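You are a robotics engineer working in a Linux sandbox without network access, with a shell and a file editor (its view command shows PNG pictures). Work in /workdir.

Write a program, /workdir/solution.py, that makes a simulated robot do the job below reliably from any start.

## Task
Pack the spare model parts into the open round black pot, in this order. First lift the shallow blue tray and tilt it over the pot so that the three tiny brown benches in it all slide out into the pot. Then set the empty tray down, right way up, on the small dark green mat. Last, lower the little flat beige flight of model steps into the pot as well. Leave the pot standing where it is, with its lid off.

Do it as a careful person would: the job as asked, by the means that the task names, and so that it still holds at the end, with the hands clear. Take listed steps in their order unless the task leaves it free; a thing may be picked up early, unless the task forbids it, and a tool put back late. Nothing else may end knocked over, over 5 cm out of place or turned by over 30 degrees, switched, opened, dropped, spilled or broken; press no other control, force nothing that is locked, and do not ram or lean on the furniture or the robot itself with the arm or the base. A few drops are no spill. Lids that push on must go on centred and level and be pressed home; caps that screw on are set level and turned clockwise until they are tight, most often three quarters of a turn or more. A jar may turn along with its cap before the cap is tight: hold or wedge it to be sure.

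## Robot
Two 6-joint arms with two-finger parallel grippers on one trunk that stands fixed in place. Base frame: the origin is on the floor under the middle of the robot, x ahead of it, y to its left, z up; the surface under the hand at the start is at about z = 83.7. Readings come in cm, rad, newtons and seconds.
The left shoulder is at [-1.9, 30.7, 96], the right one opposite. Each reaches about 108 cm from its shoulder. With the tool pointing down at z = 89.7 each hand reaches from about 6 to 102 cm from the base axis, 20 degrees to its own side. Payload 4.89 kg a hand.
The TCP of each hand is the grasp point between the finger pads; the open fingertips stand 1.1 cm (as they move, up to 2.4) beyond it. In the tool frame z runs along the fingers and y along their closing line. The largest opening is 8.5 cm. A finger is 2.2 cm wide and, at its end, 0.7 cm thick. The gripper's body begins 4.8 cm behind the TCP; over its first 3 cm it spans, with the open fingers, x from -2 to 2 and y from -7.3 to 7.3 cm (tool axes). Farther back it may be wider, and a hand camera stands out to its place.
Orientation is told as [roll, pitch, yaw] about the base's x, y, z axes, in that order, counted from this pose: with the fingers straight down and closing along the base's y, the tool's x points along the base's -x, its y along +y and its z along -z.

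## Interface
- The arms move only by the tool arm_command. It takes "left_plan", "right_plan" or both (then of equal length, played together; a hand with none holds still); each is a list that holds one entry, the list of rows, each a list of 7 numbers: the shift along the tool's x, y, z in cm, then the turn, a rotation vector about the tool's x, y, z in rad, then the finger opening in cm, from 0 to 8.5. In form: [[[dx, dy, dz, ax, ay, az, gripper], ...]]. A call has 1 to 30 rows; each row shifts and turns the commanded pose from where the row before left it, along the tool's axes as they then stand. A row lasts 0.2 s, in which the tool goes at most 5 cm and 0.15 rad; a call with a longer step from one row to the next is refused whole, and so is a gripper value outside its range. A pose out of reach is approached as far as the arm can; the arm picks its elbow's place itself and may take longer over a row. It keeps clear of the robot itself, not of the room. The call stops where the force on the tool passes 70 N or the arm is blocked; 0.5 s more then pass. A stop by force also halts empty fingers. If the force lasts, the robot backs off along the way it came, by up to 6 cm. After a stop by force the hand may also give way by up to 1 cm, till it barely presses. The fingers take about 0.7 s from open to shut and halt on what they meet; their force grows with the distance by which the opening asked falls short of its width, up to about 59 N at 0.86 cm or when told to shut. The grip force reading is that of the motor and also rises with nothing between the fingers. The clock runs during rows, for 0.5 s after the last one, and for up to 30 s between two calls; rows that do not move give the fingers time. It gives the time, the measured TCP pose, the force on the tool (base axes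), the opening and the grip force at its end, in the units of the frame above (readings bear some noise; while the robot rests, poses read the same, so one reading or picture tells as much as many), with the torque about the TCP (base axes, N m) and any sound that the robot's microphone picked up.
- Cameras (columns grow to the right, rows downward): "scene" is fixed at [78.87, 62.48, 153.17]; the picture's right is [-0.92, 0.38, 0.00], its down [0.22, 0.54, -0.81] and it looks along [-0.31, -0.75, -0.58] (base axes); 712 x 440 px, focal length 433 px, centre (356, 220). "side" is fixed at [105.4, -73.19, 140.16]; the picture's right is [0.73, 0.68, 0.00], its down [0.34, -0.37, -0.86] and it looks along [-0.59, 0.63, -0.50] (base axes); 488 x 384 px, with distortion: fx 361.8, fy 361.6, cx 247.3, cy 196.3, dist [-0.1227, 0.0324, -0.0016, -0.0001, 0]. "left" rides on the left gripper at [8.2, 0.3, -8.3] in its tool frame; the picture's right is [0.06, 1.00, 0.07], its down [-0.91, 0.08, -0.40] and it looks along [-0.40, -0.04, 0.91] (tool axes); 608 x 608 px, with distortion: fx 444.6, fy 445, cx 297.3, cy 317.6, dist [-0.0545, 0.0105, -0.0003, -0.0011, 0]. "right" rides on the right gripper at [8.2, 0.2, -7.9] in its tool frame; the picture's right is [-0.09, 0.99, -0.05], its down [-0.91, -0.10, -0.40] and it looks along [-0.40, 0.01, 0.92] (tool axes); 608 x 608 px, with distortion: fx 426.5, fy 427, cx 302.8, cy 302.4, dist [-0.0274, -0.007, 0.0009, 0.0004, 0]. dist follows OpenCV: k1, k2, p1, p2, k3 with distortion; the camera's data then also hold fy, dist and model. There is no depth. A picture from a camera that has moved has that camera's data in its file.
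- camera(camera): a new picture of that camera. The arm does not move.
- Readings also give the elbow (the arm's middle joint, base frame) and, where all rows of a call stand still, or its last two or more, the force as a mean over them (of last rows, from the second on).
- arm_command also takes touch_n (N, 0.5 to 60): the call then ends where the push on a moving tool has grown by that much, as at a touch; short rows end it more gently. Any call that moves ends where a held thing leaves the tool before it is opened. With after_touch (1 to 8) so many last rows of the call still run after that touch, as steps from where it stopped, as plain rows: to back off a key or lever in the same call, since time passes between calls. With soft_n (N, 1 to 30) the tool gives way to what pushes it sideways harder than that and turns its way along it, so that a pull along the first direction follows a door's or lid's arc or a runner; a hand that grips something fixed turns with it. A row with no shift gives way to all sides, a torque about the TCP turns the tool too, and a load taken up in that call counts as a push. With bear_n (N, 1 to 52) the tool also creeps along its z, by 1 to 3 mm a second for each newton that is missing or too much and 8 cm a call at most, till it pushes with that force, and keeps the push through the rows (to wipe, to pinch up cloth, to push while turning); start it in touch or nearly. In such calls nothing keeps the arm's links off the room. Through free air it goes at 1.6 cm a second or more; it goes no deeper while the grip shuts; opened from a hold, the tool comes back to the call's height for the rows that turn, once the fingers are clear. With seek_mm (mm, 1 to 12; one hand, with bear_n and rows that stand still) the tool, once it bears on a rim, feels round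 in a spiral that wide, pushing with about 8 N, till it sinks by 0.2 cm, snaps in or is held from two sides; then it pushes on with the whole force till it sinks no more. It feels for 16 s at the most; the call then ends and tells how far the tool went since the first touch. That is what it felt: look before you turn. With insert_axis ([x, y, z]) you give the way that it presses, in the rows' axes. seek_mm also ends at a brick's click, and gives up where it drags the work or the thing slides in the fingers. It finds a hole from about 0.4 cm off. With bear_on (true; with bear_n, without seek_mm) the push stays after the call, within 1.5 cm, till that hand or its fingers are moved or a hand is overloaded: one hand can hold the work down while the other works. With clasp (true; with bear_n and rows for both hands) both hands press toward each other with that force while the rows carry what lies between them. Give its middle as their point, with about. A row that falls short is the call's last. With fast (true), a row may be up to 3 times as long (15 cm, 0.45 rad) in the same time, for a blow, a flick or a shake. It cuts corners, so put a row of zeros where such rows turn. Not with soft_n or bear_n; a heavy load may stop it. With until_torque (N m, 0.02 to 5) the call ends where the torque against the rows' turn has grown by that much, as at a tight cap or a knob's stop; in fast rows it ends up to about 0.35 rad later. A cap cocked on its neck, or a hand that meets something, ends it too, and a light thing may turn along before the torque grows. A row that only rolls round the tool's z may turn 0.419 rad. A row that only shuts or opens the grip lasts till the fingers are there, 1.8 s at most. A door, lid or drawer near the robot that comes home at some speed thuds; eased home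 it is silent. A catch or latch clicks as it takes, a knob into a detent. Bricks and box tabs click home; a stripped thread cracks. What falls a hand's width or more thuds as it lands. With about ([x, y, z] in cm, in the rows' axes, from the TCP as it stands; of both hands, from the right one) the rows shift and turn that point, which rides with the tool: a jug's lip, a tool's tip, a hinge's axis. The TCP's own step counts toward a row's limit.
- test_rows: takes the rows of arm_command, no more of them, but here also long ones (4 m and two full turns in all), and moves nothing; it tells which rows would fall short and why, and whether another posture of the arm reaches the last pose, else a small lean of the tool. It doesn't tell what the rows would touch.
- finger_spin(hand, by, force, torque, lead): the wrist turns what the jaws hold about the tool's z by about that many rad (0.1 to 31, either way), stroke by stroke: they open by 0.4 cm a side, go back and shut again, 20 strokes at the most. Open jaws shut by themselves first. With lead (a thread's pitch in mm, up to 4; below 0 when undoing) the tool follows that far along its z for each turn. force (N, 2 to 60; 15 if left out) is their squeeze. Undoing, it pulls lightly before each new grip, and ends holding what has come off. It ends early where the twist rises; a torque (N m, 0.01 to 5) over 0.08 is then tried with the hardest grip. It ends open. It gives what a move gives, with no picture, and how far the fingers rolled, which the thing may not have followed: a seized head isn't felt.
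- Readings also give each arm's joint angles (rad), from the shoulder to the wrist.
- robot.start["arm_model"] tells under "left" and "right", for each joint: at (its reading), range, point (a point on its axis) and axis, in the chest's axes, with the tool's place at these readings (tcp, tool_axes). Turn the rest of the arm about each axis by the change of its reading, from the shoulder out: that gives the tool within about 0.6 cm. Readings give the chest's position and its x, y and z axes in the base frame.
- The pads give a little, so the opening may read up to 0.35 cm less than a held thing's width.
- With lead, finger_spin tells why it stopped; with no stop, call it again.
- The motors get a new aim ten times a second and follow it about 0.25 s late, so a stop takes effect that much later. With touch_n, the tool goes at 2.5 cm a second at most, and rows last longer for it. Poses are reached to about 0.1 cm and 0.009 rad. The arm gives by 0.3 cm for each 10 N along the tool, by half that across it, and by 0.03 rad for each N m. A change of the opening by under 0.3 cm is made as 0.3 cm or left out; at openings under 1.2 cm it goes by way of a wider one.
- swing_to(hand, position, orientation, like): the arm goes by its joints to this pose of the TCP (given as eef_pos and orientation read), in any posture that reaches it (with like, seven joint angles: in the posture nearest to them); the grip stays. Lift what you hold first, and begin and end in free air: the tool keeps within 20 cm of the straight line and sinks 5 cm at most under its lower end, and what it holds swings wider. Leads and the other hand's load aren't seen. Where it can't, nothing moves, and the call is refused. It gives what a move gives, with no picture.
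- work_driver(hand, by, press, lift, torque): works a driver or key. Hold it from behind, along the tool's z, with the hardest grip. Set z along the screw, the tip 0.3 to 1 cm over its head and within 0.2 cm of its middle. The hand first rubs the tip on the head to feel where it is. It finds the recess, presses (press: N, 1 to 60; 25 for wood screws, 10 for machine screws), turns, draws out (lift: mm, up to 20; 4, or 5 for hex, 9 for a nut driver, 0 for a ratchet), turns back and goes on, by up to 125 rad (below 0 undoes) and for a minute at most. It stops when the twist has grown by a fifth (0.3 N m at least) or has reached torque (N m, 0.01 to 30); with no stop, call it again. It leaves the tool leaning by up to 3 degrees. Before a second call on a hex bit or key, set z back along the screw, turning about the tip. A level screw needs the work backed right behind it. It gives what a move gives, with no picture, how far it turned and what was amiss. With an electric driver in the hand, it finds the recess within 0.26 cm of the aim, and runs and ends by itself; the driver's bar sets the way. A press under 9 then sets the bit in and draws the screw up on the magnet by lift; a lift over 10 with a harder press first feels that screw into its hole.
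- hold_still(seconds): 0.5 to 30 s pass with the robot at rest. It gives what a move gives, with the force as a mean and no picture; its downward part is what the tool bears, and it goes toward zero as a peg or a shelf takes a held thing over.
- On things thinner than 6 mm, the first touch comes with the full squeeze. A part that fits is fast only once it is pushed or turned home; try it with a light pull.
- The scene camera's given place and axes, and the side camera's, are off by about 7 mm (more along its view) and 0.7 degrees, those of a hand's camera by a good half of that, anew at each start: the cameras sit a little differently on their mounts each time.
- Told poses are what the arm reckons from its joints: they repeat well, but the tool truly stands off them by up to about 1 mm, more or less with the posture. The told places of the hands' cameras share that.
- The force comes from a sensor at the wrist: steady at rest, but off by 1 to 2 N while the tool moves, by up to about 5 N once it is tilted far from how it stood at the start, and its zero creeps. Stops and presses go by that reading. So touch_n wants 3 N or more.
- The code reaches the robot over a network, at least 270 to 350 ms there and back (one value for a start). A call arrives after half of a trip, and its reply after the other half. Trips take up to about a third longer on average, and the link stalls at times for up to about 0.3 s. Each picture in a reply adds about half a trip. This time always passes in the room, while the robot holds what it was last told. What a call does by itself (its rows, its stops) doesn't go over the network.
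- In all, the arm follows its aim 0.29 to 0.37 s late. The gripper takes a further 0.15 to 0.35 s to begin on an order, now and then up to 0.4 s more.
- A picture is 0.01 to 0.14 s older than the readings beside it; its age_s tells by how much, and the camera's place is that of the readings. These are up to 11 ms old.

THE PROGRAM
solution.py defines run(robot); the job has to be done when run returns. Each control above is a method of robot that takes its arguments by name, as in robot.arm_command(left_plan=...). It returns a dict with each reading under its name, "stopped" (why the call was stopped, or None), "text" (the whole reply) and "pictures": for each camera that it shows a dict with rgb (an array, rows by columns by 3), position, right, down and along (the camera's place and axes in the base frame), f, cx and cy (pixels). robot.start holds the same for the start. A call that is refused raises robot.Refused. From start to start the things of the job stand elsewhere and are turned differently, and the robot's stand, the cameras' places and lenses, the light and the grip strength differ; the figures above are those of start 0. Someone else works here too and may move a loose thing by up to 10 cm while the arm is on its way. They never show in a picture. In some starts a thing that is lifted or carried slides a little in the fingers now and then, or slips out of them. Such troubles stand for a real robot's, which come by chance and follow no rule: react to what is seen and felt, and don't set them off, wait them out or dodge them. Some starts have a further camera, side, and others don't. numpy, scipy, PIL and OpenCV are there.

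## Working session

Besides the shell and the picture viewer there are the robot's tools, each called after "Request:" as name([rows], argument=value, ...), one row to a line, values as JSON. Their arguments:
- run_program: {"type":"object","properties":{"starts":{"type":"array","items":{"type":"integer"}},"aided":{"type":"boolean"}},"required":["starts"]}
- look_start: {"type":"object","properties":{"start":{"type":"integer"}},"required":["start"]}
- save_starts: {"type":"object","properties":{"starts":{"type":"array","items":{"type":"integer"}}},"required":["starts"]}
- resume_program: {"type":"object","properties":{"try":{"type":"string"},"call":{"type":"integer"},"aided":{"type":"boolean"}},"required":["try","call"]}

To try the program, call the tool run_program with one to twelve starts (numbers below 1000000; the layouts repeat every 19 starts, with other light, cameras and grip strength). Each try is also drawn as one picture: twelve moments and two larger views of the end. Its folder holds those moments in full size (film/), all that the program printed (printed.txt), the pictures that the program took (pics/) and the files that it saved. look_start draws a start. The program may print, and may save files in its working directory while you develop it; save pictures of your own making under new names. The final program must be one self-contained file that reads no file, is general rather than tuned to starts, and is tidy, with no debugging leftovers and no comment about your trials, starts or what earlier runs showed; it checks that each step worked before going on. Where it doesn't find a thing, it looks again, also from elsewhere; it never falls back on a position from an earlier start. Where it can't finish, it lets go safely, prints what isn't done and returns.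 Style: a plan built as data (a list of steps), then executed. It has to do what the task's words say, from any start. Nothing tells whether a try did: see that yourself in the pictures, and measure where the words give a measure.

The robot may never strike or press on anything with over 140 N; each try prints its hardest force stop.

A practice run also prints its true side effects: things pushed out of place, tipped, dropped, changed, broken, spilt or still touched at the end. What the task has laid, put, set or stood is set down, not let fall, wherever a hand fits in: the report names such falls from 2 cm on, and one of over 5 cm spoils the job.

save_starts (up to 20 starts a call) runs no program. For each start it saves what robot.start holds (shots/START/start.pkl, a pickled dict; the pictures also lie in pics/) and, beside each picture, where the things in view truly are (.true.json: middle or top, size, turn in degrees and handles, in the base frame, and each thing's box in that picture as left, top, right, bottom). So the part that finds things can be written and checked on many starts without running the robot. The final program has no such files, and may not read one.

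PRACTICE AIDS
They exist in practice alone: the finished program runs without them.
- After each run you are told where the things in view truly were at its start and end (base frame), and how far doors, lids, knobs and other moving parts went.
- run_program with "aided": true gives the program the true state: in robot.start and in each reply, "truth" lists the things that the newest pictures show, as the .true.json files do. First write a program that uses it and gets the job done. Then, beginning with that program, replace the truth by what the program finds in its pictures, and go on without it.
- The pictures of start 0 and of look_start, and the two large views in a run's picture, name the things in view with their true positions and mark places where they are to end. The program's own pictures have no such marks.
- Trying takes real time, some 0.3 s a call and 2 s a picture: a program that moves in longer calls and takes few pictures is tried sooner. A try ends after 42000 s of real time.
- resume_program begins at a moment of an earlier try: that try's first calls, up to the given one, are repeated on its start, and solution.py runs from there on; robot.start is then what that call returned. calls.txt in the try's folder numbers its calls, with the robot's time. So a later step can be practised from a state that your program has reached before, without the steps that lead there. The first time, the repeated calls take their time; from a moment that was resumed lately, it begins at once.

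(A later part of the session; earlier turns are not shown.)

```bash
cd /workdir && cat src/f_job.py
```

```text
# ------------------------------------------------------------------------------------ handling

TRAY_FLOOR, TRAY_WALL = 0.4, 0.3
POT_FLOOR, POT_MOUTH, POT_RIM = 0.45, 0.417, 0.43
PINCH_LEANS = (46, 41, 35, 25)
STEPS_PLAY = 1.4
OVER_RIM, DEEPEST_IN_POT = 1.1, 1.5
ROOM_ENOUGH = 0.4
TILTS, HALFWAY = np.arange(0, 128, 7.5), 10
PADS = Pose(np.array([0.0, 0.0, 1.5]), np.eye(3))


@dataclass(frozen=True)
class Grasp:
    """A tool pose, the opening with which the fingers come to it, and the width that they then close on."""
    pose: Pose
    opening: float
    width: float

    def points(self):
        return self.pose.place(hand_points(self.opening))


def pinches(tray, hand, lean):
    """Grasps with the fingers astride the tray's end wall and a corner of them on its floor.

    The hand leans forward, so that rolling the wrist can later turn the tray past the upright.
    """
    heading = wrap(tray.pose.yaw + 90 + 30 * SIDE[hand], 180) - 30 * SIDE[hand]
    axes = tool_axes(heading, lean)
    for (opening, inset), along in itertools.product(((2.0, 0.0), (1.4, 0.15)), (-0.8, 1.0, 2.4)):
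        corner = turn(UP, heading) @ [along, SIDE[hand] * ((tray.size[0] - TRAY_WALL) / 2 - inset), TRAY_FLOOR]
        tcp = tray.pose.p + corner - axes @ [PAD_HALF_WIDTH, 0, tip_reach(opening)]
        yield Grasp(Pose(tcp, axes), opening, TRAY_WALL)


def straddles(steps, outward):
    """Upright grasps with a fingertip on the table at each long side of the steps, near their far end."""
    length, width, _ = steps.size
    along, opening = outward + wrap(steps.pose.yaw - outward, 180), width + STEPS_PLAY
    for heading in (along, along + 180):
        tips = steps.pose.p + (length / 2 - 1.15) * direction(heading)
        yield Grasp(Pose(tips + tip_reach(opening) * UP, tool_axes(heading)), opening, width)


def presses(steps, pot, outward):
    """Shut fingertips on top of the steps, with the flat of the hand toward the pot, to slide them away from it."""
    for along in (0, -0.33, 0.33):
        tips = steps.points(np.array([along, 0, 0.7]))
        away = heading_of(tips - pot.middle)
        tcp = tips + 0.7 * direction(away) + tip_reach(0) * UP
        yield Grasp(Pose(tcp, tool_axes(outward + wrap(away - outward, 180))), 0.0, 0.0)


def pouring(tray, grip, pot, heading, tilt):
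    """The tool pose that tips the tray toward its far corner, which stays low over the pot's middle."""
    tool = grip.inverse()
    away = np.array([-np.sign(tool.p[0]), np.sign(tool.R[1, 2]), 0])
    lip = away * (tray.size / 2 - 0.4) + tray.size[2] * UP
    downhill = away * direction(np.interp(tilt, (70, 105), (28, 52)))
    tipped = turn(np.cross(UP, downhill), tilt)
    swing = turn(UP, heading - heading_of(tipped @ tool.R[:, 2]))
    pose = Pose(pot.top - swing @ (downhill + tipped @ lip), swing @ tipped)
    rim = pot.points(ring(POT_RIM, 1))
    height = 6.0
    while height > 0 and replace(tray, pose=pose.raised(height - 0.1)).distance(rim).min() > 1.2:
        height -= 0.1
    return pose.raised(height) @ tool


def lowered(body, pot, heading, lean):
    """The tool pose that centres the fingers and what they hold in the pot, its free end on the floor."""
    axes = tool_axes(heading, lean)
    outline = np.vstack([body, *finger_ends(np.ptp(body[:, 1]) + 0.4)]) @ axes.T
    centre, _ = cv2.minEnclosingCircle(outline[:, :2].astype(np.float32))
    return Pose(pot.pose.p + POT_FLOOR * UP - at_height(centre, outline[:, 2].min()), axes)


def lowering(body, pot, heading):
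    """The fingers are too short for the pot, so they lean until the free end reaches its floor.

    Gives that pose, and a flatter one to go on to as far as the rim allows.
    """
    leans = (lean for lean in range(12, 33) if lowered(body, pot, heading, lean).p[2] > pot.top[2] - DEEPEST_IN_POT)
    lean = next(leans, 33)
    return lowered(body, pot, heading, lean), lowered(body, pot, heading, lean - 12)


def entries(body, pot, steep):
    """Tool poses with the load just over the rim and its free end above where it will land, the lowest first."""
    free_end = body[(body @ steep.R[2]).argmin()]
    for lean in range(0, 35, 5):
        axes = tool_axes(tool_heading(steep), lean)
        height = pot.top[2] + OVER_RIM - (body @ axes[2]).min()
        yield Pose(at_height(steep.place(free_end) - axes @ free_end, height), axes)


def benches_in(tray, view):
    """Whether the view shows anything brown on the tray's floor."""
    x, y = np.mgrid[-0.45:0.45:60j, -0.43:0.43:40j]
    floor = tray.points(np.stack([x, y, np.full_like(x, 0.3)], -1))
    brown = view.sees(floor) & (sample(view.maps["brown"], view.project(floor)) > 0.4)
    return bool(brown.mean() > 0.005)


def steps_in(pot, view):
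    """Whether the view shows something pale of about the steps' size through the pot's mouth."""
    mouth = (view.silhouette(pot.points(ring(0.9 * POT_MOUTH, 1))) & view.free) > 0
    return bool(mouth.any() and view.maps["pale"][mouth].mean() > 0.14)


def lies_on(thing, mat):
    local = mat.pose.inverse().place(thing.points())
    return bool(np.all(np.abs(local[:, :2]) < mat.size[:2] / 2 + 0.4))


class Job:
    """The steps of the job. Each one checks its own outcome and raises Setback if that is not as it should be."""

    def __init__(self, robot):
        self.rig = Rig(robot)
        self.scene = Scene(self.rig)
        self.things = self.scene.things
        self.hand = self.load = self.grip = self.free_place = self.pot_poured_at = None
        self.blocked = []
        self.pourings = self.descents = 0
        self.poured = self.tray_on_mat = self.none_astray = False
        self.steps_in_pot = self.steps_fell = self.inspected = self.hands_clear = False

    # ---- what the hand holds

    def take(self, hand, kind):
        self.hand, self.load = hand, kind
        self.grip = self.rig.pose(hand).inverse() @ self.things[kind].pose

    def held(self):
        """The load where the hand now has it."""
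        self.things[self.load] = replace(self.things[self.load], pose=self.rig.pose(self.hand) @ self.grip, held=True)
        return self.things[self.load]

    def release(self, z):
        """Note that the load has left the hand and lies under it at this height."""
        thing = self.held()
        level = Pose(at_height(thing.middle, z), turn(UP, thing.pose.yaw))
        self.things[self.load] = replace(thing, pose=level, held=False)
        self.load = None

    def fingers_empty(self):
        return self.rig.gap(self.hand) < self.rig.opening[self.hand] + (0.1 if self.load is TRAY else 0.3)

    def feel_load(self):
        if self.fingers_empty():
            raise Slipped("the fingers have closed on nothing")

    def check_load(self, *others):
        """See how the load sits in the fingers; gives the holding hand's picture and the others."""
        self.feel_load()
        views = [self.rig.look(self.hand), *others]
        tool = self.rig.pose(self.hand)
        thing = fit(self.held(), self.scene.unhidden(self.load, views), PINCHED, tool @ PADS)
        if thing.sure:
            self.grip = tool.inverse() @ thing.pose
            self.held()
        return views

    def watch(self, target, ways=FROM_ASIDE):
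        return self.scene.look_at(OTHER[self.hand], target, ways)

    def watch_pot(self):
        """See where the pot stands and how the load sits. Near the pot, it has to be seen."""
        pot = self.things[POT]
        own, other = self.check_load(self.watch(pot.top + 2 * UP))
        seen = self.scene.update(POT, [other] if self.load is TRAY else [own, other])
        if not seen and flat_distance(self.held().middle, pot.middle) < 13:
            self.scene.find(POT, OTHER[self.hand], [other])

    def carry_height(self, *axes):
        """The height of the TCP over the table at which the load, turned in any of these ways, clears the pot."""
        body = self.things[self.load].at(self.grip)
        pot_height = self.things[POT].size[2] if POT in self.things else 1.2 * POT.size[2]
        return pot_height + 2.4 - min((body @ R[2]).min() for R in axes)

    def carry(self, goal, height=None):
        """Bring the load straight over the goal."""
        height = height or self.carry_height(self.rig.pose(self.hand).R, goal.R)
        self.scene.travel(self.hand, goal.at_height(self.scene.table + height), height, stride=2.2, twist=5.0)
        self.feel_load()

    def set_down(self, place):
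        """Lower the load to this pose until it touches, let go of it and draw back."""
        rig, hand = self.rig, self.hand
        goal = place @ self.grip.inverse()
        rig.move(hand, [goal.at_height(rig.pose(hand).p[2]), goal.raised(2.5)], stride=1.5)
        short = rig.feel_down(hand, goal, stride=0.2, touch_n=3.5)
        self.feel_load()
        if not -0.9 < short < 1.5:
            raise Setback(f"the {self.load.name} did not come to rest at the right height")
        self.release(place.p[2])
        rig.grip(hand, rig.gap(hand) + 1.35)
        here = rig.pose(hand)
        back = here.shifted(-6 * direction(tool_heading(here))).at_height(self.scene.table + TRAVEL_HEIGHT)
        rig.move(hand, [here.raised(4.5), back], stride=1.5)

    def put_aside(self):
        """Set the load down on the bare table, where the tray first stood."""
        tool = self.grip.inverse()
        place = Pose(self.free_place, turn(UP, -tool_heading(tool)))
        self.carry(place @ tool)
        self.set_down(place)

    # ---- reaching for things

    def hands_for(self, kind):
        """First the hand on the side away from the pot, which leaves the other one room to watch."""
        aside = self.things[POT].middle[1] - self.things[kind].middle[1]
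        return sorted(HANDS, key=lambda hand: SIDE[hand] * aside)

    def choose(self, hand, kind):
        """The first grasp within reach, preferring those not blocked before and clear of other things."""
        rig, scene, thing = self.rig, self.scene, self.things[kind]
        outward = rig.arms[hand].outward(thing.middle)
        if kind is TRAY:
            groups = [pinches(thing, hand, lean) for lean in PINCH_LEANS]
        else:
            groups = [[*straddles(thing, outward), *presses(thing, self.things[POT], outward)]]
        for group in groups:
            room = {grasp: min(scene.room(grasp.points(), kind), ROOM_ENOUGH) for grasp in group}
            blocks = {grasp: sum(grasp.pose.near(pose, 1.0, 10.0) for pose in self.blocked) for grasp in room}
            for grasp in sorted(room, key=lambda grasp: (blocks[grasp], -room[grasp])):
                way = rig.route(hand, grasp.pose, scene.table + TRAVEL_HEIGHT)
                if room[grasp] > ROOM_ENOUGH - POT.fringe and rig.reaches(hand, way):
                    return grasp
        return None

    def hover(self, hand, kind, grasp, height):
        """Bring the fingers to this height over a grasp; where other things stand near, by feel."""
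        goal, tight = grasp.pose.raised(height), self.scene.room(grasp.points(), kind) < ROOM_ENOUGH
        self.scene.travel(hand, goal.raised(6) if tight else goal, 13.0, opening=grasp.opening, stride=2.5)
        if tight and self.rig.move(hand, [goal], stride=0.5, touch_n=4.5):
            self.blocked.append(grasp.pose)
            raise Setback(f"there is no room for the hand beside the {kind.name}")

    def approach(self, hand, kind, height):
        """Hover over a grasp until the thing is still seen under it, then feel down to it. Gives the grasp."""
        rig, scene = self.rig, self.scene
        scene.find(kind, hand, [scene.look_at(hand, self.things[kind].middle, FROM_NEAR)])
        for _ in range(4):
            grasp = self.choose(hand, kind)
            if grasp is None:
                raise Setback(f"the {hand} hand cannot reach the {kind.name}")
            if not rig.pose(hand).near(grasp.pose.raised(height), 0.6, 4.0):
                self.hover(hand, kind, grasp, height)
                scene.find(kind, hand, [rig.look(each) for each in HANDS])
                continue
            rig.move(hand, [grasp.pose.raised(height - 0.5)], stride=0.5, opening=grasp.opening)
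            if abs(rig.feel_down(hand, grasp.pose, stride=0.25, touch_n=3.5)) > 0.7:
                self.blocked.append(grasp.pose)
                raise Setback(f"the fingers did not come down beside the {kind.name} as they should")
            return grasp
        raise Setback(f"the hand did not settle over the {kind.name}")

    # ---- the tray

    def pour_paths(self, hand, grip, first=0):
        """The ways of pouring within the arm's reach, from TILTS[first] on, as (way there, poses, joint angles).

        Where the wrist would come near the table, the tray is held higher by that much.
        """
        rig, arm, table = self.rig, self.rig.arms[hand], self.scene.table
        tray, pot = self.things[TRAY], self.things[POT]
        headings = [arm.outward(pot.middle) + SIDE[hand] * offset for offset in (12, 0, 24, -12, 36, -24)]
        if first:
            headings = [heading_of(rig.pose(hand).R[:, 2])]
        for heading in headings:
            poses = [pouring(tray, grip, pot, heading, tilt) for tilt in TILTS[first:]]
            lead = [] if first else rig.route(hand, poses[0], table + 12)[:-1]
            joints = rig.reaches(hand, lead + poses)
            if joints:
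                lifts = [max(0.0, table + 1.8 - arm.wrist_height(q)) for q in joints[len(lead):]]
                if max(lifts[:-1]) < 3.0:
                    yield lead, [pose.raised(lift) for pose, lift in zip(poses, lifts)], joints

    def tray_hand(self):
        """A hand that reaches the tray and can do the pouring."""
        tray = self.things[TRAY]
        for hand in self.hands_for(TRAY):
            grasp = self.choose(hand, TRAY)
            if grasp and (self.poured or any(self.pour_paths(hand, grasp.pose.inverse() @ tray.pose))):
                return hand
        raise Setback("neither arm can bring the tray over the pot")

    def lift_tray(self):
        rig = self.rig
        hand = self.hand = self.tray_hand()
        self.scene.update(TRAY, [self.watch(self.things[TRAY].top + 3 * UP)])
        self.approach(hand, TRAY, 3.5)
        if self.free_place is None:
            self.free_place = self.things[TRAY].pose.p
        rig.move(hand, [rig.pose(hand).raised(0.15)])
        if not 0.12 < rig.grip(hand, 0) < 0.8:
            raise Setback("the fingers did not close on the tray's wall")
        self.take(hand, TRAY)
        self.tray_on_mat = False
        here = rig.pose(hand)
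        rig.move(hand, [here.at_height(self.scene.table + self.carry_height(here.R))], stride=1.5)
        self.check_load(rig.look(OTHER[hand]))

    def check_bite(self, least):
        """Put the tray down for a new grip if the fingers have too little of its wall left between them."""
        corner = self.grip.inverse().place([PAD_HALF_WIDTH, 0, tip_reach(TRAY_WALL)])
        if self.things[TRAY].size[2] - corner[2] < least:
            self.put_aside()
            raise Setback("the tray had slid too far in the fingers")

    def pour_path(self, first):
        for lead, poses, joints in self.pour_paths(self.hand, self.grip, first):
            self.scene.make_way(self.hand, joints)
            spare = [] if first else [poses[-1] @ poses[-2].inverse() @ poses[-1]]
            if self.rig.allows(self.hand, lead + poses + spare):
                return poses
        if not first:
            self.put_aside()
        raise Setback("the arm cannot pour from here")

    def aim_pour(self, first):
        """Look at the pot and the tray until the tray, tipped by TILTS[first], is over the pot. Gives the way on."""
        rig, hand = self.rig, self.hand
        for _ in range(4):
            self.watch_pot()
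            if not first:
                self.check_bite(1.2)
            poses, here = self.pour_path(first), rig.pose(hand)
            if here.over(poses[0]):
                return poses
            if first:
                rig.move(hand, [here.raised(4), poses[0].raised(4)], stride=1.5, twist=4.0)
            else:
                self.carry(poses[0])
        raise Setback("the pot does not stay put")

    def level_tray(self):
        """Tip the tray back until it is level, drawing it away from the pot once nothing can fall out of it."""
        here, tray, pot = self.rig.pose(self.hand), self.held(), self.pot_poured_at
        if tray.pose.tilt > 25:
            tilts = [tray.pose.tilt, *TILTS[TILTS < tray.pose.tilt - 4][::-1]]
            poses = [pouring(tray, self.grip, pot, heading_of(here.R[:, 2]), tilt) for tilt in tilts]
            away = direction(heading_of((poses[-1] @ self.grip).p - pot.middle))
            poses = [pose.shifted(here.p - poses[0].p + UP + np.interp(tilt, (45, 85), (7, 0)) * away)
                     for tilt, pose in zip(tilts, poses)]
            self.rig.move(self.hand, poses[1:], stride=3.5, twist=8.0)

    def pour(self):
        rig, hand = self.rig, self.hand
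        for first, last in ((0, HALFWAY), (HALFWAY, len(TILTS))):
            poses = self.aim_pour(first)
            self.pot_poured_at = self.things[POT]
            rig.move(hand, poses[:last - first + 1], stride=1.5, twist=3.5)
        self.pourings += 1
        if self.pourings > 1:
            rig.move(hand, [poses[-1].raised(1.5), poses[-1]] * 4)
        rig.grip(hand, 0, rows=3)
        self.level_tray()
        views = self.check_load(self.watch(self.held().middle, FROM_ABOVE))
        if benches_in(self.held(), views[1]):
            raise Setback("a bench is still in the tray")
        self.poured = True

    def place_on_mat(self):
        mat, tool = self.things[MAT], self.grip.inverse()
        heading = wrap(mat.pose.yaw + 90 + 30 * SIDE[self.hand], 180) - 30 * SIDE[self.hand]
        return Pose(at_height(mat.middle, self.scene.table + MAT.size[2]), turn(UP, heading - tool_heading(tool)))

    def set_tray_on_mat(self):
        hand = self.hand
        self.check_bite(0.9)
        self.carry((self.place_on_mat() @ self.grip.inverse()).shifted(-7 * direction(0)))
        self.scene.find(MAT, OTHER[hand], self.check_load(self.watch(self.things[MAT].top + 3 * UP)))
        self.set_down(self.place_on_mat())
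        self.check_tray(hand, [self.rig.look(OTHER[hand])])

    def check_tray(self, hand, views):
        views = [self.scene.look_at(hand, self.things[TRAY].middle, FROM_NEAR_MAT), *views]
        tray = self.scene.find(TRAY, hand, views)
        self.scene.update(MAT, views)
        self.poured = not any(benches_in(tray, view) for view in views)
        self.tray_on_mat = self.poured and lies_on(tray, self.things[MAT])
        if not self.tray_on_mat:
            raise Setback("the tray does not lie empty on the mat")

    def check_spill(self):
        """Look down on both sides of the pot for benches that missed it."""
        scene, pot = self.scene, self.things[POT].pose.p
        aside = 8 * direction(heading_of(self.free_place - pot))
        scene.rest(OTHER[self.hand])
        views = [scene.look_at(self.hand, target, FROM_HIGH) for target in (pot - aside / 2, pot + aside)]
        self.none_astray = not scene.strays(views, pot + aside)
        if not self.none_astray:
            raise Setback("a bench lies on the table")

    # ---- the steps

    def into_pot(self, hand, grip, spare=0.0):
        """The poses for lowering the steps into the pot, at the first heading with reach to spare; or None."""
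        rig, pot, body = self.rig, self.things[POT], self.things[STEPS].at(grip)
        outward = rig.arms[hand].outward(pot.middle)
        for offset in (8, -10, 25):
            steep, flat = lowering(body, pot, outward + SIDE[hand] * offset)
            for entry in entries(body, pot, steep):
                way = [*rig.route(hand, entry.shifted(2 * direction(outward)), entry.p[2]), steep, flat, flat.raised(3)]
                if rig.reaches(hand, [pose.shifted(spare * direction(outward)) for pose in way]):
                    return entry, steep, flat
        return None

    def steps_hand(self):
        """A hand that reaches both the steps and the pot, else one that reaches the steps."""
        steps = self.things[STEPS].pose
        grasps = {hand: self.choose(hand, STEPS) for hand in self.hands_for(STEPS)}
        hands = [hand for hand, grasp in grasps.items() if grasp]
        if not hands:
            raise Setback("the steps are out of reach")
        able = (hand for hand in hands if self.into_pot(hand, grasps[hand].pose.inverse() @ steps, spare=2.0))
        return next(able, hands[0])

    def slide_steps(self):
        """With the fingertips on the steps, draw them toward the free place, but no nearer to anything else."""
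        rig, scene, hand, steps = self.rig, self.scene, self.hand, self.things[STEPS]
        toward, room = heading_of(self.free_place - steps.middle), scene.room(steps.middle[None], STEPS)
        shifts = [7 * direction(toward + by) for by in sorted(range(-165, 181, 15), key=abs)]
        shift = max(shifts, key=lambda by: min(scene.room(steps.middle + np.linspace(0, by, 9), STEPS), room - 0.02))
        rig.move(hand, [rig.pose(hand).shifted(shift)], stride=0.4, bear_n=5.0)
        self.things[STEPS] = replace(steps, pose=steps.pose.shifted(shift))

    def lift_steps(self):
        rig, scene = self.rig, self.scene
        hand = self.hand = self.steps_hand()
        grasp = self.approach(hand, STEPS, self.things[STEPS].size[2] + 1.2)
        if not grasp.opening:
            self.slide_steps()
            raise Setback("the steps first had to be slid out of a tight spot")
        before, view = self.things[STEPS], rig.look(hand)
        if not scene.update(STEPS, [view]) or flat_distance(before.middle, self.things[STEPS].middle) > 0.8:
            raise Setback("the steps are no longer between the fingers")
        scene.remeasure(STEPS, view)
        rig.move(hand, [rig.pose(hand).raised(tip_reach(grasp.width) - tip_reach(grasp.opening))])
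        if abs(rig.grip(hand, grasp.width - 0.9) - grasp.width) > 0.5:
            raise Setback("the fingers did not close on the steps")
        scene.update(STEPS, [rig.look(hand)])
        self.take(hand, STEPS)
        rig.move(hand, [rig.pose(hand).raised(3.0)], stride=1.0)
        self.check_load()

    def bring_steps_near(self):
        """Carry steps from afar as far as the free place, low over the table if the way is clear."""
        steps, pot, place = self.held(), self.things[POT], self.free_place
        if flat_distance(steps.middle, pot.middle) > flat_distance(place, pot.middle) + 8:
            clear = self.scene.room(np.linspace(steps.pose.p, place, 20), STEPS) > 5
            self.carry(Pose(place, tool_axes(self.rig.arms[self.hand].outward(place))), 6.5 if clear else None)

    def aim_steps(self):
        """Look at the pot and the steps until these hang over its middle. Gives the poses for lowering them."""
        rig, hand = self.rig, self.hand
        for _ in range(4):
            self.watch_pot()
            poses = self.into_pot(hand, self.grip)
            if poses is None:
                self.put_aside()
                raise Setback("the pot is out of this arm's reach")
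            if rig.pose(hand).over(poses[0]):
                return poses
            self.carry(poses[0], poses[0].p[2] - self.scene.table)
        raise Setback("the pot does not stay put")

    def lower_steps(self):
        rig, hand = self.rig, self.hand
        self.bring_steps_near()
        entry, steep, flat = self.aim_steps()
        dipped = steep.at_height(entry.p[2])
        rig.move(hand, [entry, dipped], stride=1.0, twist=3.0)
        short = rig.feel_down(hand, steep, stride=0.35, touch_n=4.0)
        self.feel_load()
        self.descents += 1
        if short > (1.8 if self.descents < 3 else 2.8):
            rig.move(hand, [dipped, entry], stride=1.0, twist=3.0)
            raise Setback("the steps met something above the pot's floor")
        with suppress(FellShort):
            if not rig.move(hand, [flat.raised(short + 0.1)], twist=1.0, touch_n=4.0):
                rig.move(hand, [flat.raised(-0.5)], stride=0.2, touch_n=4.0)
        self.release(self.scene.table + POT_FLOOR)
        self.steps_in_pot, self.steps_fell = True, False
        rig.grip(hand, rig.gap(hand) + 0.45, rows=4)
        rig.move(hand, [rig.pose(hand).raised(3.0)], stride=0.6)
        rig.move(hand, [rig.above(hand, self.scene.table + TRAVEL_HEIGHT)], stride=1.2)

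    # ---- beginning, end and setbacks

    def survey(self):
        self.scene.survey([hand for hand in HANDS if not (self.load and hand == self.hand)])

    def inspect(self):
        """Look into the pot for the steps, and once more at the tray."""
        scene = self.scene
        hand = self.hand = max(HANDS, key=lambda hand: SIDE[hand] * self.things[POT].middle[1])
        scene.rest(OTHER[hand])
        views = (scene.look_at(hand, self.things[POT].top, ways) for ways in (FROM_OVERHEAD, FROM_ABOVE))
        self.steps_in_pot = any(steps_in(scene.find(POT, hand, [view]), view) for view in views)
        if not self.steps_in_pot:
            raise Setback("the steps are not to be seen in the pot")
        self.check_tray(hand, [])
        self.inspected = True

    def withdraw(self):
        for hand in HANDS:
            self.scene.rest(hand)
        self.hands_clear = True

    def recover(self, setback):
        """Get into a state from which the plan can go on."""
        rig, hand = self.rig, self.hand
        if self.load and (isinstance(setback, Slipped) or self.fingers_empty()):
            if self.load is STEPS and (pot := self.things.get(POT)):
                self.steps_in_pot = flat_distance(self.held().middle, pot.middle) < pot.size[0]
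                self.steps_fell = self.held().middle[2] > pot.top[2] - DEEPEST_IN_POT
            self.release(self.scene.table)
        if self.load is TRAY:
            self.level_tray()
        if hand:
            if not self.load:
                rig.grip(hand, max(rig.gap(hand) + 0.5, 1.4))
            rig.move(hand, [rig.above(hand, self.scene.table + 14)], stride=1.5)

    def give_up(self):
        """Set down what is held and draw back, as far as that can still be done."""
        for _ in range(2):
            with suppress(Exception):
                if self.load:
                    self.put_aside()
        with suppress(Exception):
            self.withdraw()


# ---------------------------------------------------------------------------------------- plan

@dataclass(frozen=True)
class Step:
    """`act` does it and `done` tells whether that is so; the rest of the plan needs it only if it is `vital`."""
    name: str
    act: Callable
    done: Callable
    attempts: int
    vital: bool = True


PLAN = [
    Step("find the things", Job.survey, lambda job: all(kind in job.things for kind in NEEDED), 4),
    Step("lift the tray", Job.lift_tray, lambda job: job.load is TRAY or job.tray_on_mat, 14),
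    Step("pour the benches into the pot", Job.pour, lambda job: job.poured, 10),
    Step("set the tray on the mat", Job.set_tray_on_mat, lambda job: job.tray_on_mat, 10),
    Step("leave no bench beside the pot", Job.check_spill, lambda job: job.none_astray, 1, vital=False),
    Step("lift the steps", Job.lift_steps, lambda job: job.load is STEPS or job.steps_in_pot, 14),
    Step("lower the steps into the pot", Job.lower_steps, lambda job: job.steps_in_pot, 12),
    Step("check the result", Job.inspect, lambda job: job.inspected, 6),
    Step("draw the hands back", Job.withdraw, lambda job: job.hands_clear, 3),
]


def execute(plan, job):
    """Keep doing the first step that is not done, so that a lost grip leads back to taking hold again."""
    left = {step: step.attempts for step in plan}
    while True:
        step = next((step for step in plan if not step.done(job) and (step.vital or left[step])), None)
        if step is None or not left[step]:
            return
        left[step] -= 1
        try:
            step.act(job)
        except Exception as trouble:
            print(f"{step.name}: {trouble}")
            with suppress(Exception):
                job.recover(trouble)


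def run(robot):
    job = Job(robot)
    execute(PLAN, job)
    if not job.hands_clear:
        job.give_up()
    undone = [step.name for step in PLAN if not step.done(job)]
    if job.steps_in_pot and job.steps_fell:
        undone.append("set the steps down gently (they slipped and fell into the pot)")
    print("not done: " + "; ".join(undone) if undone else "done")
```

```bash
cd /workdir && cat src/c_things.py
```

```text
# -------------------------------------------------------------------------------------- things

def grey_gains(views):
    """Channel gains that take a camera's colour cast out, judged by the greyish parts of its pictures."""
    pixels = np.vstack([view.rgb[::4, ::4][view.free[::4, ::4] > 0] for view in views]).astype(np.float32)
    light, yellow, red = tints(pixels)
    grey = pixels[(np.abs(yellow) < 0.15) & (np.abs(red) < 0.12) & (light > 30) & (light < 235)]
    if len(grey) < 200:
        return np.ones(3, np.float32)
    return 1 / np.median(grey / grey.mean(1, keepdims=True), axis=0)


def ramp(value, zero, one):
    return np.clip((value - zero) / (one - zero), 0, 1)


def colour_maps(view, gains):
    """For each colour of interest, how much each pixel looks like it (0 to 1)."""
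    rgb = cv2.GaussianBlur(view.rgb.astype(np.float32), (0, 0), 1.0) * gains
    light, yellow, red = tints(rgb)
    chroma = (rgb[..., 0] + rgb[..., 1]) / 2 - rgb[..., 2]
    wood = wood_mask(view)
    wood_light, wood_chroma, wood_yellow, wood_red = 105, 100, 0.55, 0.15
    if wood.sum() > 3000:
        wood_light, wood_chroma, wood_yellow, wood_red = (np.median(of[wood]) for of in (light, chroma, yellow, red))
    light = light / wood_light
    blue = ramp((rgb[..., 2] - rgb[..., 1]) / (rgb[..., 2] + rgb[..., 1] + 8), 0.06, 0.11) * ramp(yellow, -0.07, -0.12)
    green = ramp(red, -0.025, -0.06)
    maps = {
        "blue": blue * ramp(light, 0.2, 0.3),
        "black": ramp(chroma / wood_chroma, 0.42, 0.24) * ramp(light, 0.9, 0.6) * (1 - blue) * ramp(red, -0.1, -0.05),
        "green": green * ramp(yellow, -0.075, -0.035) * ramp(yellow, 0.4, 0.3) * ramp(light, 1.15, 0.8)
        * ramp(light, 0.17, 0.25),
        "pale": ramp(yellow, -0.04, -0.02) * ramp(light, 0.35, 0.45),
        "beige": ramp(yellow, 0.005, 0.04) * ramp(yellow, 0.29, 0.21) * ramp(red, 0.0, 0.018) * ramp(red, 0.12, 0.085)
        * ramp(light, 0.45, 0.65),
        "brown": ramp(red, 0.05, 0.11) * ramp(light, 0.88, 0.7)
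        * ramp((yellow - red) / max(wood_yellow - wood_red, 0.25), 0.6, 0.4),
        "wood": ramp(yellow / wood_yellow, 0.45, 0.65) * ramp(light, 0.28, 0.42) * ramp(red, -0.1, -0.06),
    }
    return {name: image.astype(np.float32) for name, image in maps.items()}


def revolved(*profile):
    return np.vstack([ring(radius, z, 48) for radius, z in profile])


def rounded_box(radius, aspect, *profile):
    """Outline of a box with rounded corners; the profile lists (inset, height)."""
    a = np.radians(np.concatenate([np.linspace(q, q + 90, 6) for q in (0, 90, 180, 270)]))
    sx, sy = np.repeat([1, -1, -1, 1], 6), np.repeat([1, 1, -1, -1], 6)
    return np.vstack([np.stack([sx * (0.5 - radius) + (radius - inset) * np.cos(a),
                                sy * (0.5 - radius * aspect) + (radius - inset) * aspect * np.sin(a),
                                np.full(len(a), z)], 1) for inset, z in profile])


def extruded(*section):
    return np.array([(x, y, z) for x in (-0.5, 0.5) for y, z in section])


@dataclass(frozen=True, eq=False)
class Kind:
    """A colour, a convex shape within a unit box, and the rough size from which measuring starts.

    `symmetry` is the turn after which it looks the same (0 if round); fittings may stand out by `fringe`.
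    """
    name: str
    colour: str
    size: tuple
    shape: np.ndarray
    symmetry: int
    least_fill: float = 0.55
    fringe: float = 0.0
    likely: float = 1.0


TRAY = Kind("tray", "blue", (13.2, 9.1, 2.55),
            rounded_box(0.07, 1.45, (0.025, 0), (0.003, 0.15), (0, 0.95), (0.008, 1)), 180)
POT = Kind("pot", "black", (11.2, 11.2, 6.8),
           revolved((0.42, 0), (0.48, 0.17), (0.5, 0.4), (0.49, 0.6), (0.447, 1)), 0, least_fill=0.35, fringe=2.5)
LID = Kind("lid", "black", (11.2, 11.2, 3.8), revolved((0.5, 0), (0.5, 0.45), (0.35, 0.85), (0.15, 1)), 0)
MAT = Kind("mat", "green", (23.3, 11.5, 0.4), corners((-0.5, 0.5), (-0.5, 0.5), (0.5, 1)), 180)
STEPS = Kind("steps", "beige", (7.1, 4.05, 1.2),
             extruded((-0.5, 0), (-0.5, 1), (-0.2, 1), (0.5, 0.25), (0.5, 0)), 360)
STEPS_ON_BACK = Kind("steps", "beige", (7.1, 1.2, 4.05),
                     extruded((-0.5, 0), (-0.5, 1), (-0.25, 1), (0.5, 0.3), (0.5, 0)), 360, likely=0.8)
BENCH = Kind("bench", "brown", (2.8, 0.95, 0.95), corners((-0.5, 0.5), (-0.5, 0.5), (0, 1)), 180, least_fill=0.4)
POSTURES = {STEPS: (STEPS, STEPS_ON_BACK)}


@dataclass(frozen=True, eq=False)
class Thing:
    """`pose` is the middle of its underside. `support` is the share of its visible outline that the
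    pictures bear out, `fill` the share of its inside that has its colour, `seen` how much is in view."""
    kind: Kind
    pose: Pose
    size: np.ndarray
    held: bool = False
    support: float = 0.0
    fill: float = 0.0
    seen: float = 0.0

    def points(self, unit=None):
        return self.pose.place((self.kind.shape if unit is None else unit) * self.size)

    def at(self, pose):
        return replace(self, pose=pose).points()

    def distance(self, points):
        """From points to the box, or for a round thing the cylinder, that holds it; below 0 inside."""
        beyond = np.abs(self.pose.inverse().place(points) - self.size[2] / 2 * UP)
        if not self.kind.symmetry:
            beyond[:, 0], beyond[:, 1] = np.hypot(beyond[:, 0], beyond[:, 1]), 0
        beyond -= self.size / 2
        return np.linalg.norm(np.maximum(beyond, 0), axis=1) + np.minimum(beyond.max(1), 0)

    @property
    def middle(self):
        return self.pose.place([0, 0, self.size[2] / 2])

    @property
    def top(self):
        return self.pose.place([0, 0, self.size[2]])

    @property
    def score(self):
        return self.kind.likely * self.support * self.fill * min(1.0, self.seen / 0.4)

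    @property
    def sure(self):
        return self.support > 0.5 and self.fill > self.kind.least_fill and self.seen > 0.25


def outline_edges(thing, view, reach, count=100):
    """Walk round the thing's outline and look sideways, `reach` cm far, for the edge of its colour.

    Gives the unit points walked that are in view, their normals, the edges' pixels and their strengths.
    """
    shape, pixels = thing.kind.shape, view.project(thing.points())
    order = cv2.convexHull(pixels.astype(np.float32), returnPoints=False)[:, 0]
    a, b = order, np.roll(order, -1)
    sides = pixels[b] - pixels[a]
    lengths = np.maximum(np.linalg.norm(sides, axis=1), 1e-6)
    ends = np.cumsum(lengths)
    walked = (np.arange(count) + 0.5) * ends[-1] / count
    side = np.searchsorted(ends, walked)
    share = 1 - (ends[side] - walked) / lengths[side]
    unit = shape[a[side]] + share[:, None] * (shape[b[side]] - shape[a[side]])
    normals = (sides[:, ::-1] * [1, -1] / lengths[:, None])[side]
    start = view.project(thing.points(unit))

    guard = 3
    span = int(np.clip(reach * view.scale(thing.middle), 3, 80))
    offsets = np.arange(-span - guard, span + guard + 1)
    grid = start[:, None] + offsets[:, None] * normals[:, None]
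    free = sample(view.free, grid, cv2.INTER_NEAREST)
    colour, wood = sample(view.maps[thing.kind.colour], grid), sample(view.maps["wood"], grid)
    inner, outer = np.s_[:, :-2 * guard], np.s_[:, 2 * guard:]
    slope = np.linalg.norm(np.gradient(sample(view.smooth, grid), axis=1), axis=2)[:, guard:-guard]
    colour_ends, wood_begins = colour[inner] * (1 - 0.8 * colour[outer]), (1 - wood[inner]) * wood[outer]
    likely = colour_ends if thing.held else np.maximum(0.6 * colour_ends, 1.4 * wood_begins)
    response = slope * free[inner] * free[outer] * likely
    offsets = offsets[guard:-guard]
    peak = (np.sqrt(response) * np.exp(-0.4 * (offsets / span) ** 2))[:, 1:-1].argmax(1) + 1
    before, at, after = (slope[np.arange(count), peak + i] for i in (-1, 0, 1))
    fine = np.clip((after - before) / np.maximum(2 * (2 * at - before - after), 1e-3), -1, 1)
    edges = start + (offsets[peak] + fine)[:, None] * normals
    shown = view.sees(thing.points(unit)) & (free[:, span] > 0) & (free[:, span + 2 * guard] > 0)
    return unit[shown], normals[shown], edges[shown], response[np.arange(count), peak][shown]


EDGE_STRENGTH = 2.5
SIZE_SPREAD = (0.22, 0.22, 0.4)
RESTING = (3, 3, 0, 0, 0, 20, 0, 0, 0)
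UNMEASURED = (3, 3, 0, 0, 0, 20, 0.1, 0.1, 0.06)
REMEASURED = (1, 1, 0, 0, 0, 10, 0.03, 0.03, 0)
PINCHED = (1, 0, 1, 0, 8, 0, 0, 0, 0)


def judged(thing, views):
    """The thing with its support, fill and seen as these views give them."""
    hits, fills = [np.zeros(0)], [np.zeros(0)]
    core = thing.middle + 0.85 * (thing.points() - thing.middle)
    for view in views:
        unit, normals, edges, strength = outline_edges(thing, view, 0.25)
        miss = np.abs(np.sum((view.project(thing.points(unit)) - edges) * normals, 1))
        miss /= 1.2 + 0.1 * view.scale(thing.middle)
        hits.append((strength > EDGE_STRENGTH) * (miss < 1) * (1 - 0.1 * miss))
        fills.append(view.maps[thing.kind.colour][(view.silhouette(core) & view.free) > 0])
    hits, fills = np.concatenate(hits), np.concatenate(fills)
    return replace(thing, support=hits.sum() / max(len(hits), 1), fill=fills.sum() / max(len(fills), 1),
                   seen=len(hits) / 100)


def fit(thing, views, freedom, frame=None, reaches=(1.4, 0.8, 0.4, 0.25)):
    """Move and size a thing until its outline lies on the edges in the views.

    `freedom` gives how far it may be expected to shift along and turn about the axes of `frame`
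    (its own if left out), and by what share its length, width and height may differ.
    """
    first, frame = thing, frame or thing.pose
    freedom = np.array(freedom, float)
    if not thing.kind.symmetry:
        freedom[[5, 7]] = 0
    free = freedom > 0

    def varied(x):
        v = np.zeros(9)
        v[free] = x * freedom[free]
        if not first.kind.symmetry:
            v[7] = v[6]
        v[8] += (v[6] + v[7]) / 2
        change = Pose(v[:3], Rotation.from_rotvec(np.radians(v[3:6])).as_matrix())
        return replace(first, pose=frame @ change @ frame.inverse() @ first.pose, size=first.size * np.exp(v[6:]))

    def misses(x, found):
        moved, out = varied(x), [0.03 * x]
        for view, unit, normals, edges, weight in found:
            out.append(weight * np.sum((view.project(moved.points(unit)) - edges) * normals, 1))
        return np.concatenate(out)

    x = np.zeros(free.sum())
    views = [view for view in views if view.sees(thing.points()).any() or view.sees(thing.middle[None])[0]]
    for reach in reaches:
        found = []
        for view in views:
            unit, normals, edges, strength = outline_edges(thing, view, reach)
            weight = np.sqrt(ramp(strength, 1.5, 10)) / min(view.scale(thing.middle), 25)
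            found.append((view, unit, normals, edges, weight))
        x = least_squares(misses, x, args=(found,), loss="cauchy", f_scale=reach / 4, max_nfev=12).x
        thing = varied(x)
    return judged(thing, views)


def fit_either_way(thing, views, freedom):
    """Like fit, but a lopsided thing is also tried the other way round."""
    ways = [thing.pose @ Pose(np.zeros(3), turn(UP, yaw)) for yaw in range(0, max(thing.kind.symmetry, 1), 180)]
    return max((fit(replace(thing, pose=way), views, freedom) for way in ways), key=lambda fitted: fitted.score)


class Chart:
    """A level plane as the views show it, cell by cell."""
    CELL = 0.35

    def __init__(self, centre, extent):
        x, y = (centre[i] + np.arange(-extent[i], extent[i], self.CELL) for i in range(2))
        self.points = np.stack(np.broadcast_arrays(x[:, None], y[None, :], centre[2]), -1)

    def of(self, colour, views):
        """The mean of a colour over the views, and where any of them sees the plane."""
        total, count = np.zeros((2, *self.points.shape[:2]), np.float32)
        for view in views:
            shown = view.sees(self.points)
            total += shown * sample(view.maps[colour], view.project(self.points))
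            count += shown
        return total / np.maximum(count, 1), count > 0


def candidates(kind, size, views, centre, extent, most):
    """Poses on the plane through `centre` at which a patch of the thing's colour and size stands out."""
    chart = Chart(centre + UP * size[2] / 2, extent)
    colour, _ = chart.of(kind.colour, views)
    cells = int((np.hypot(size[0], size[1]) / 2 + 3) / Chart.CELL)
    x, y = np.mgrid[-cells:cells + 1, -cells:cells + 1] * Chart.CELL
    yaws = np.arange(-90, 90, 7.5) if kind.symmetry else np.zeros(1)
    scores = []
    for yaw in yaws:
        c, s, _ = direction(yaw)
        if kind.symmetry:
            outside = np.maximum(np.abs(c * x + s * y) - size[0] / 2, np.abs(c * y - s * x) - size[1] / 2)
        else:
            outside = np.hypot(x, y) - size[0] / 2
        core, band = outside < -0.04 * size[1], (outside > 0.04 * size[0] + 0.1 * size[2]) & (outside < 2)
        scores.append(cv2.filter2D(colour, -1, (core / core.sum() - band / band.sum()).astype(np.float32)))
    score, best_yaw = np.max(scores, 0), yaws[np.argmax(scores, 0)]
    poses = []
    while len(poses) < most and score.max() > 0.25:
        cell = np.unravel_index(score.argmax(), score.shape)
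        poses.append(Pose(at_height(chart.points[cell], centre[2]), turn(UP, best_yaw[cell])))
        score[np.linalg.norm(chart.points - chart.points[cell], axis=2) < 0.7 * size[0]] = 0
    return poses


def search(kind, views, centre, extent, size=None, most=3):
    """Everything that passes for this kind round `centre`; its size is measured unless given."""
    guess = np.array(kind.size if size is None else size, float)
    fits = [fit_either_way(Thing(kind, pose, guess), views, UNMEASURED if size is None else RESTING)
            for pose in candidates(kind, guess, views, centre, extent, most)]
    return [thing for thing in fits if thing.sure and np.all(np.abs(np.log(thing.size / guess)) < SIZE_SPREAD)]
```

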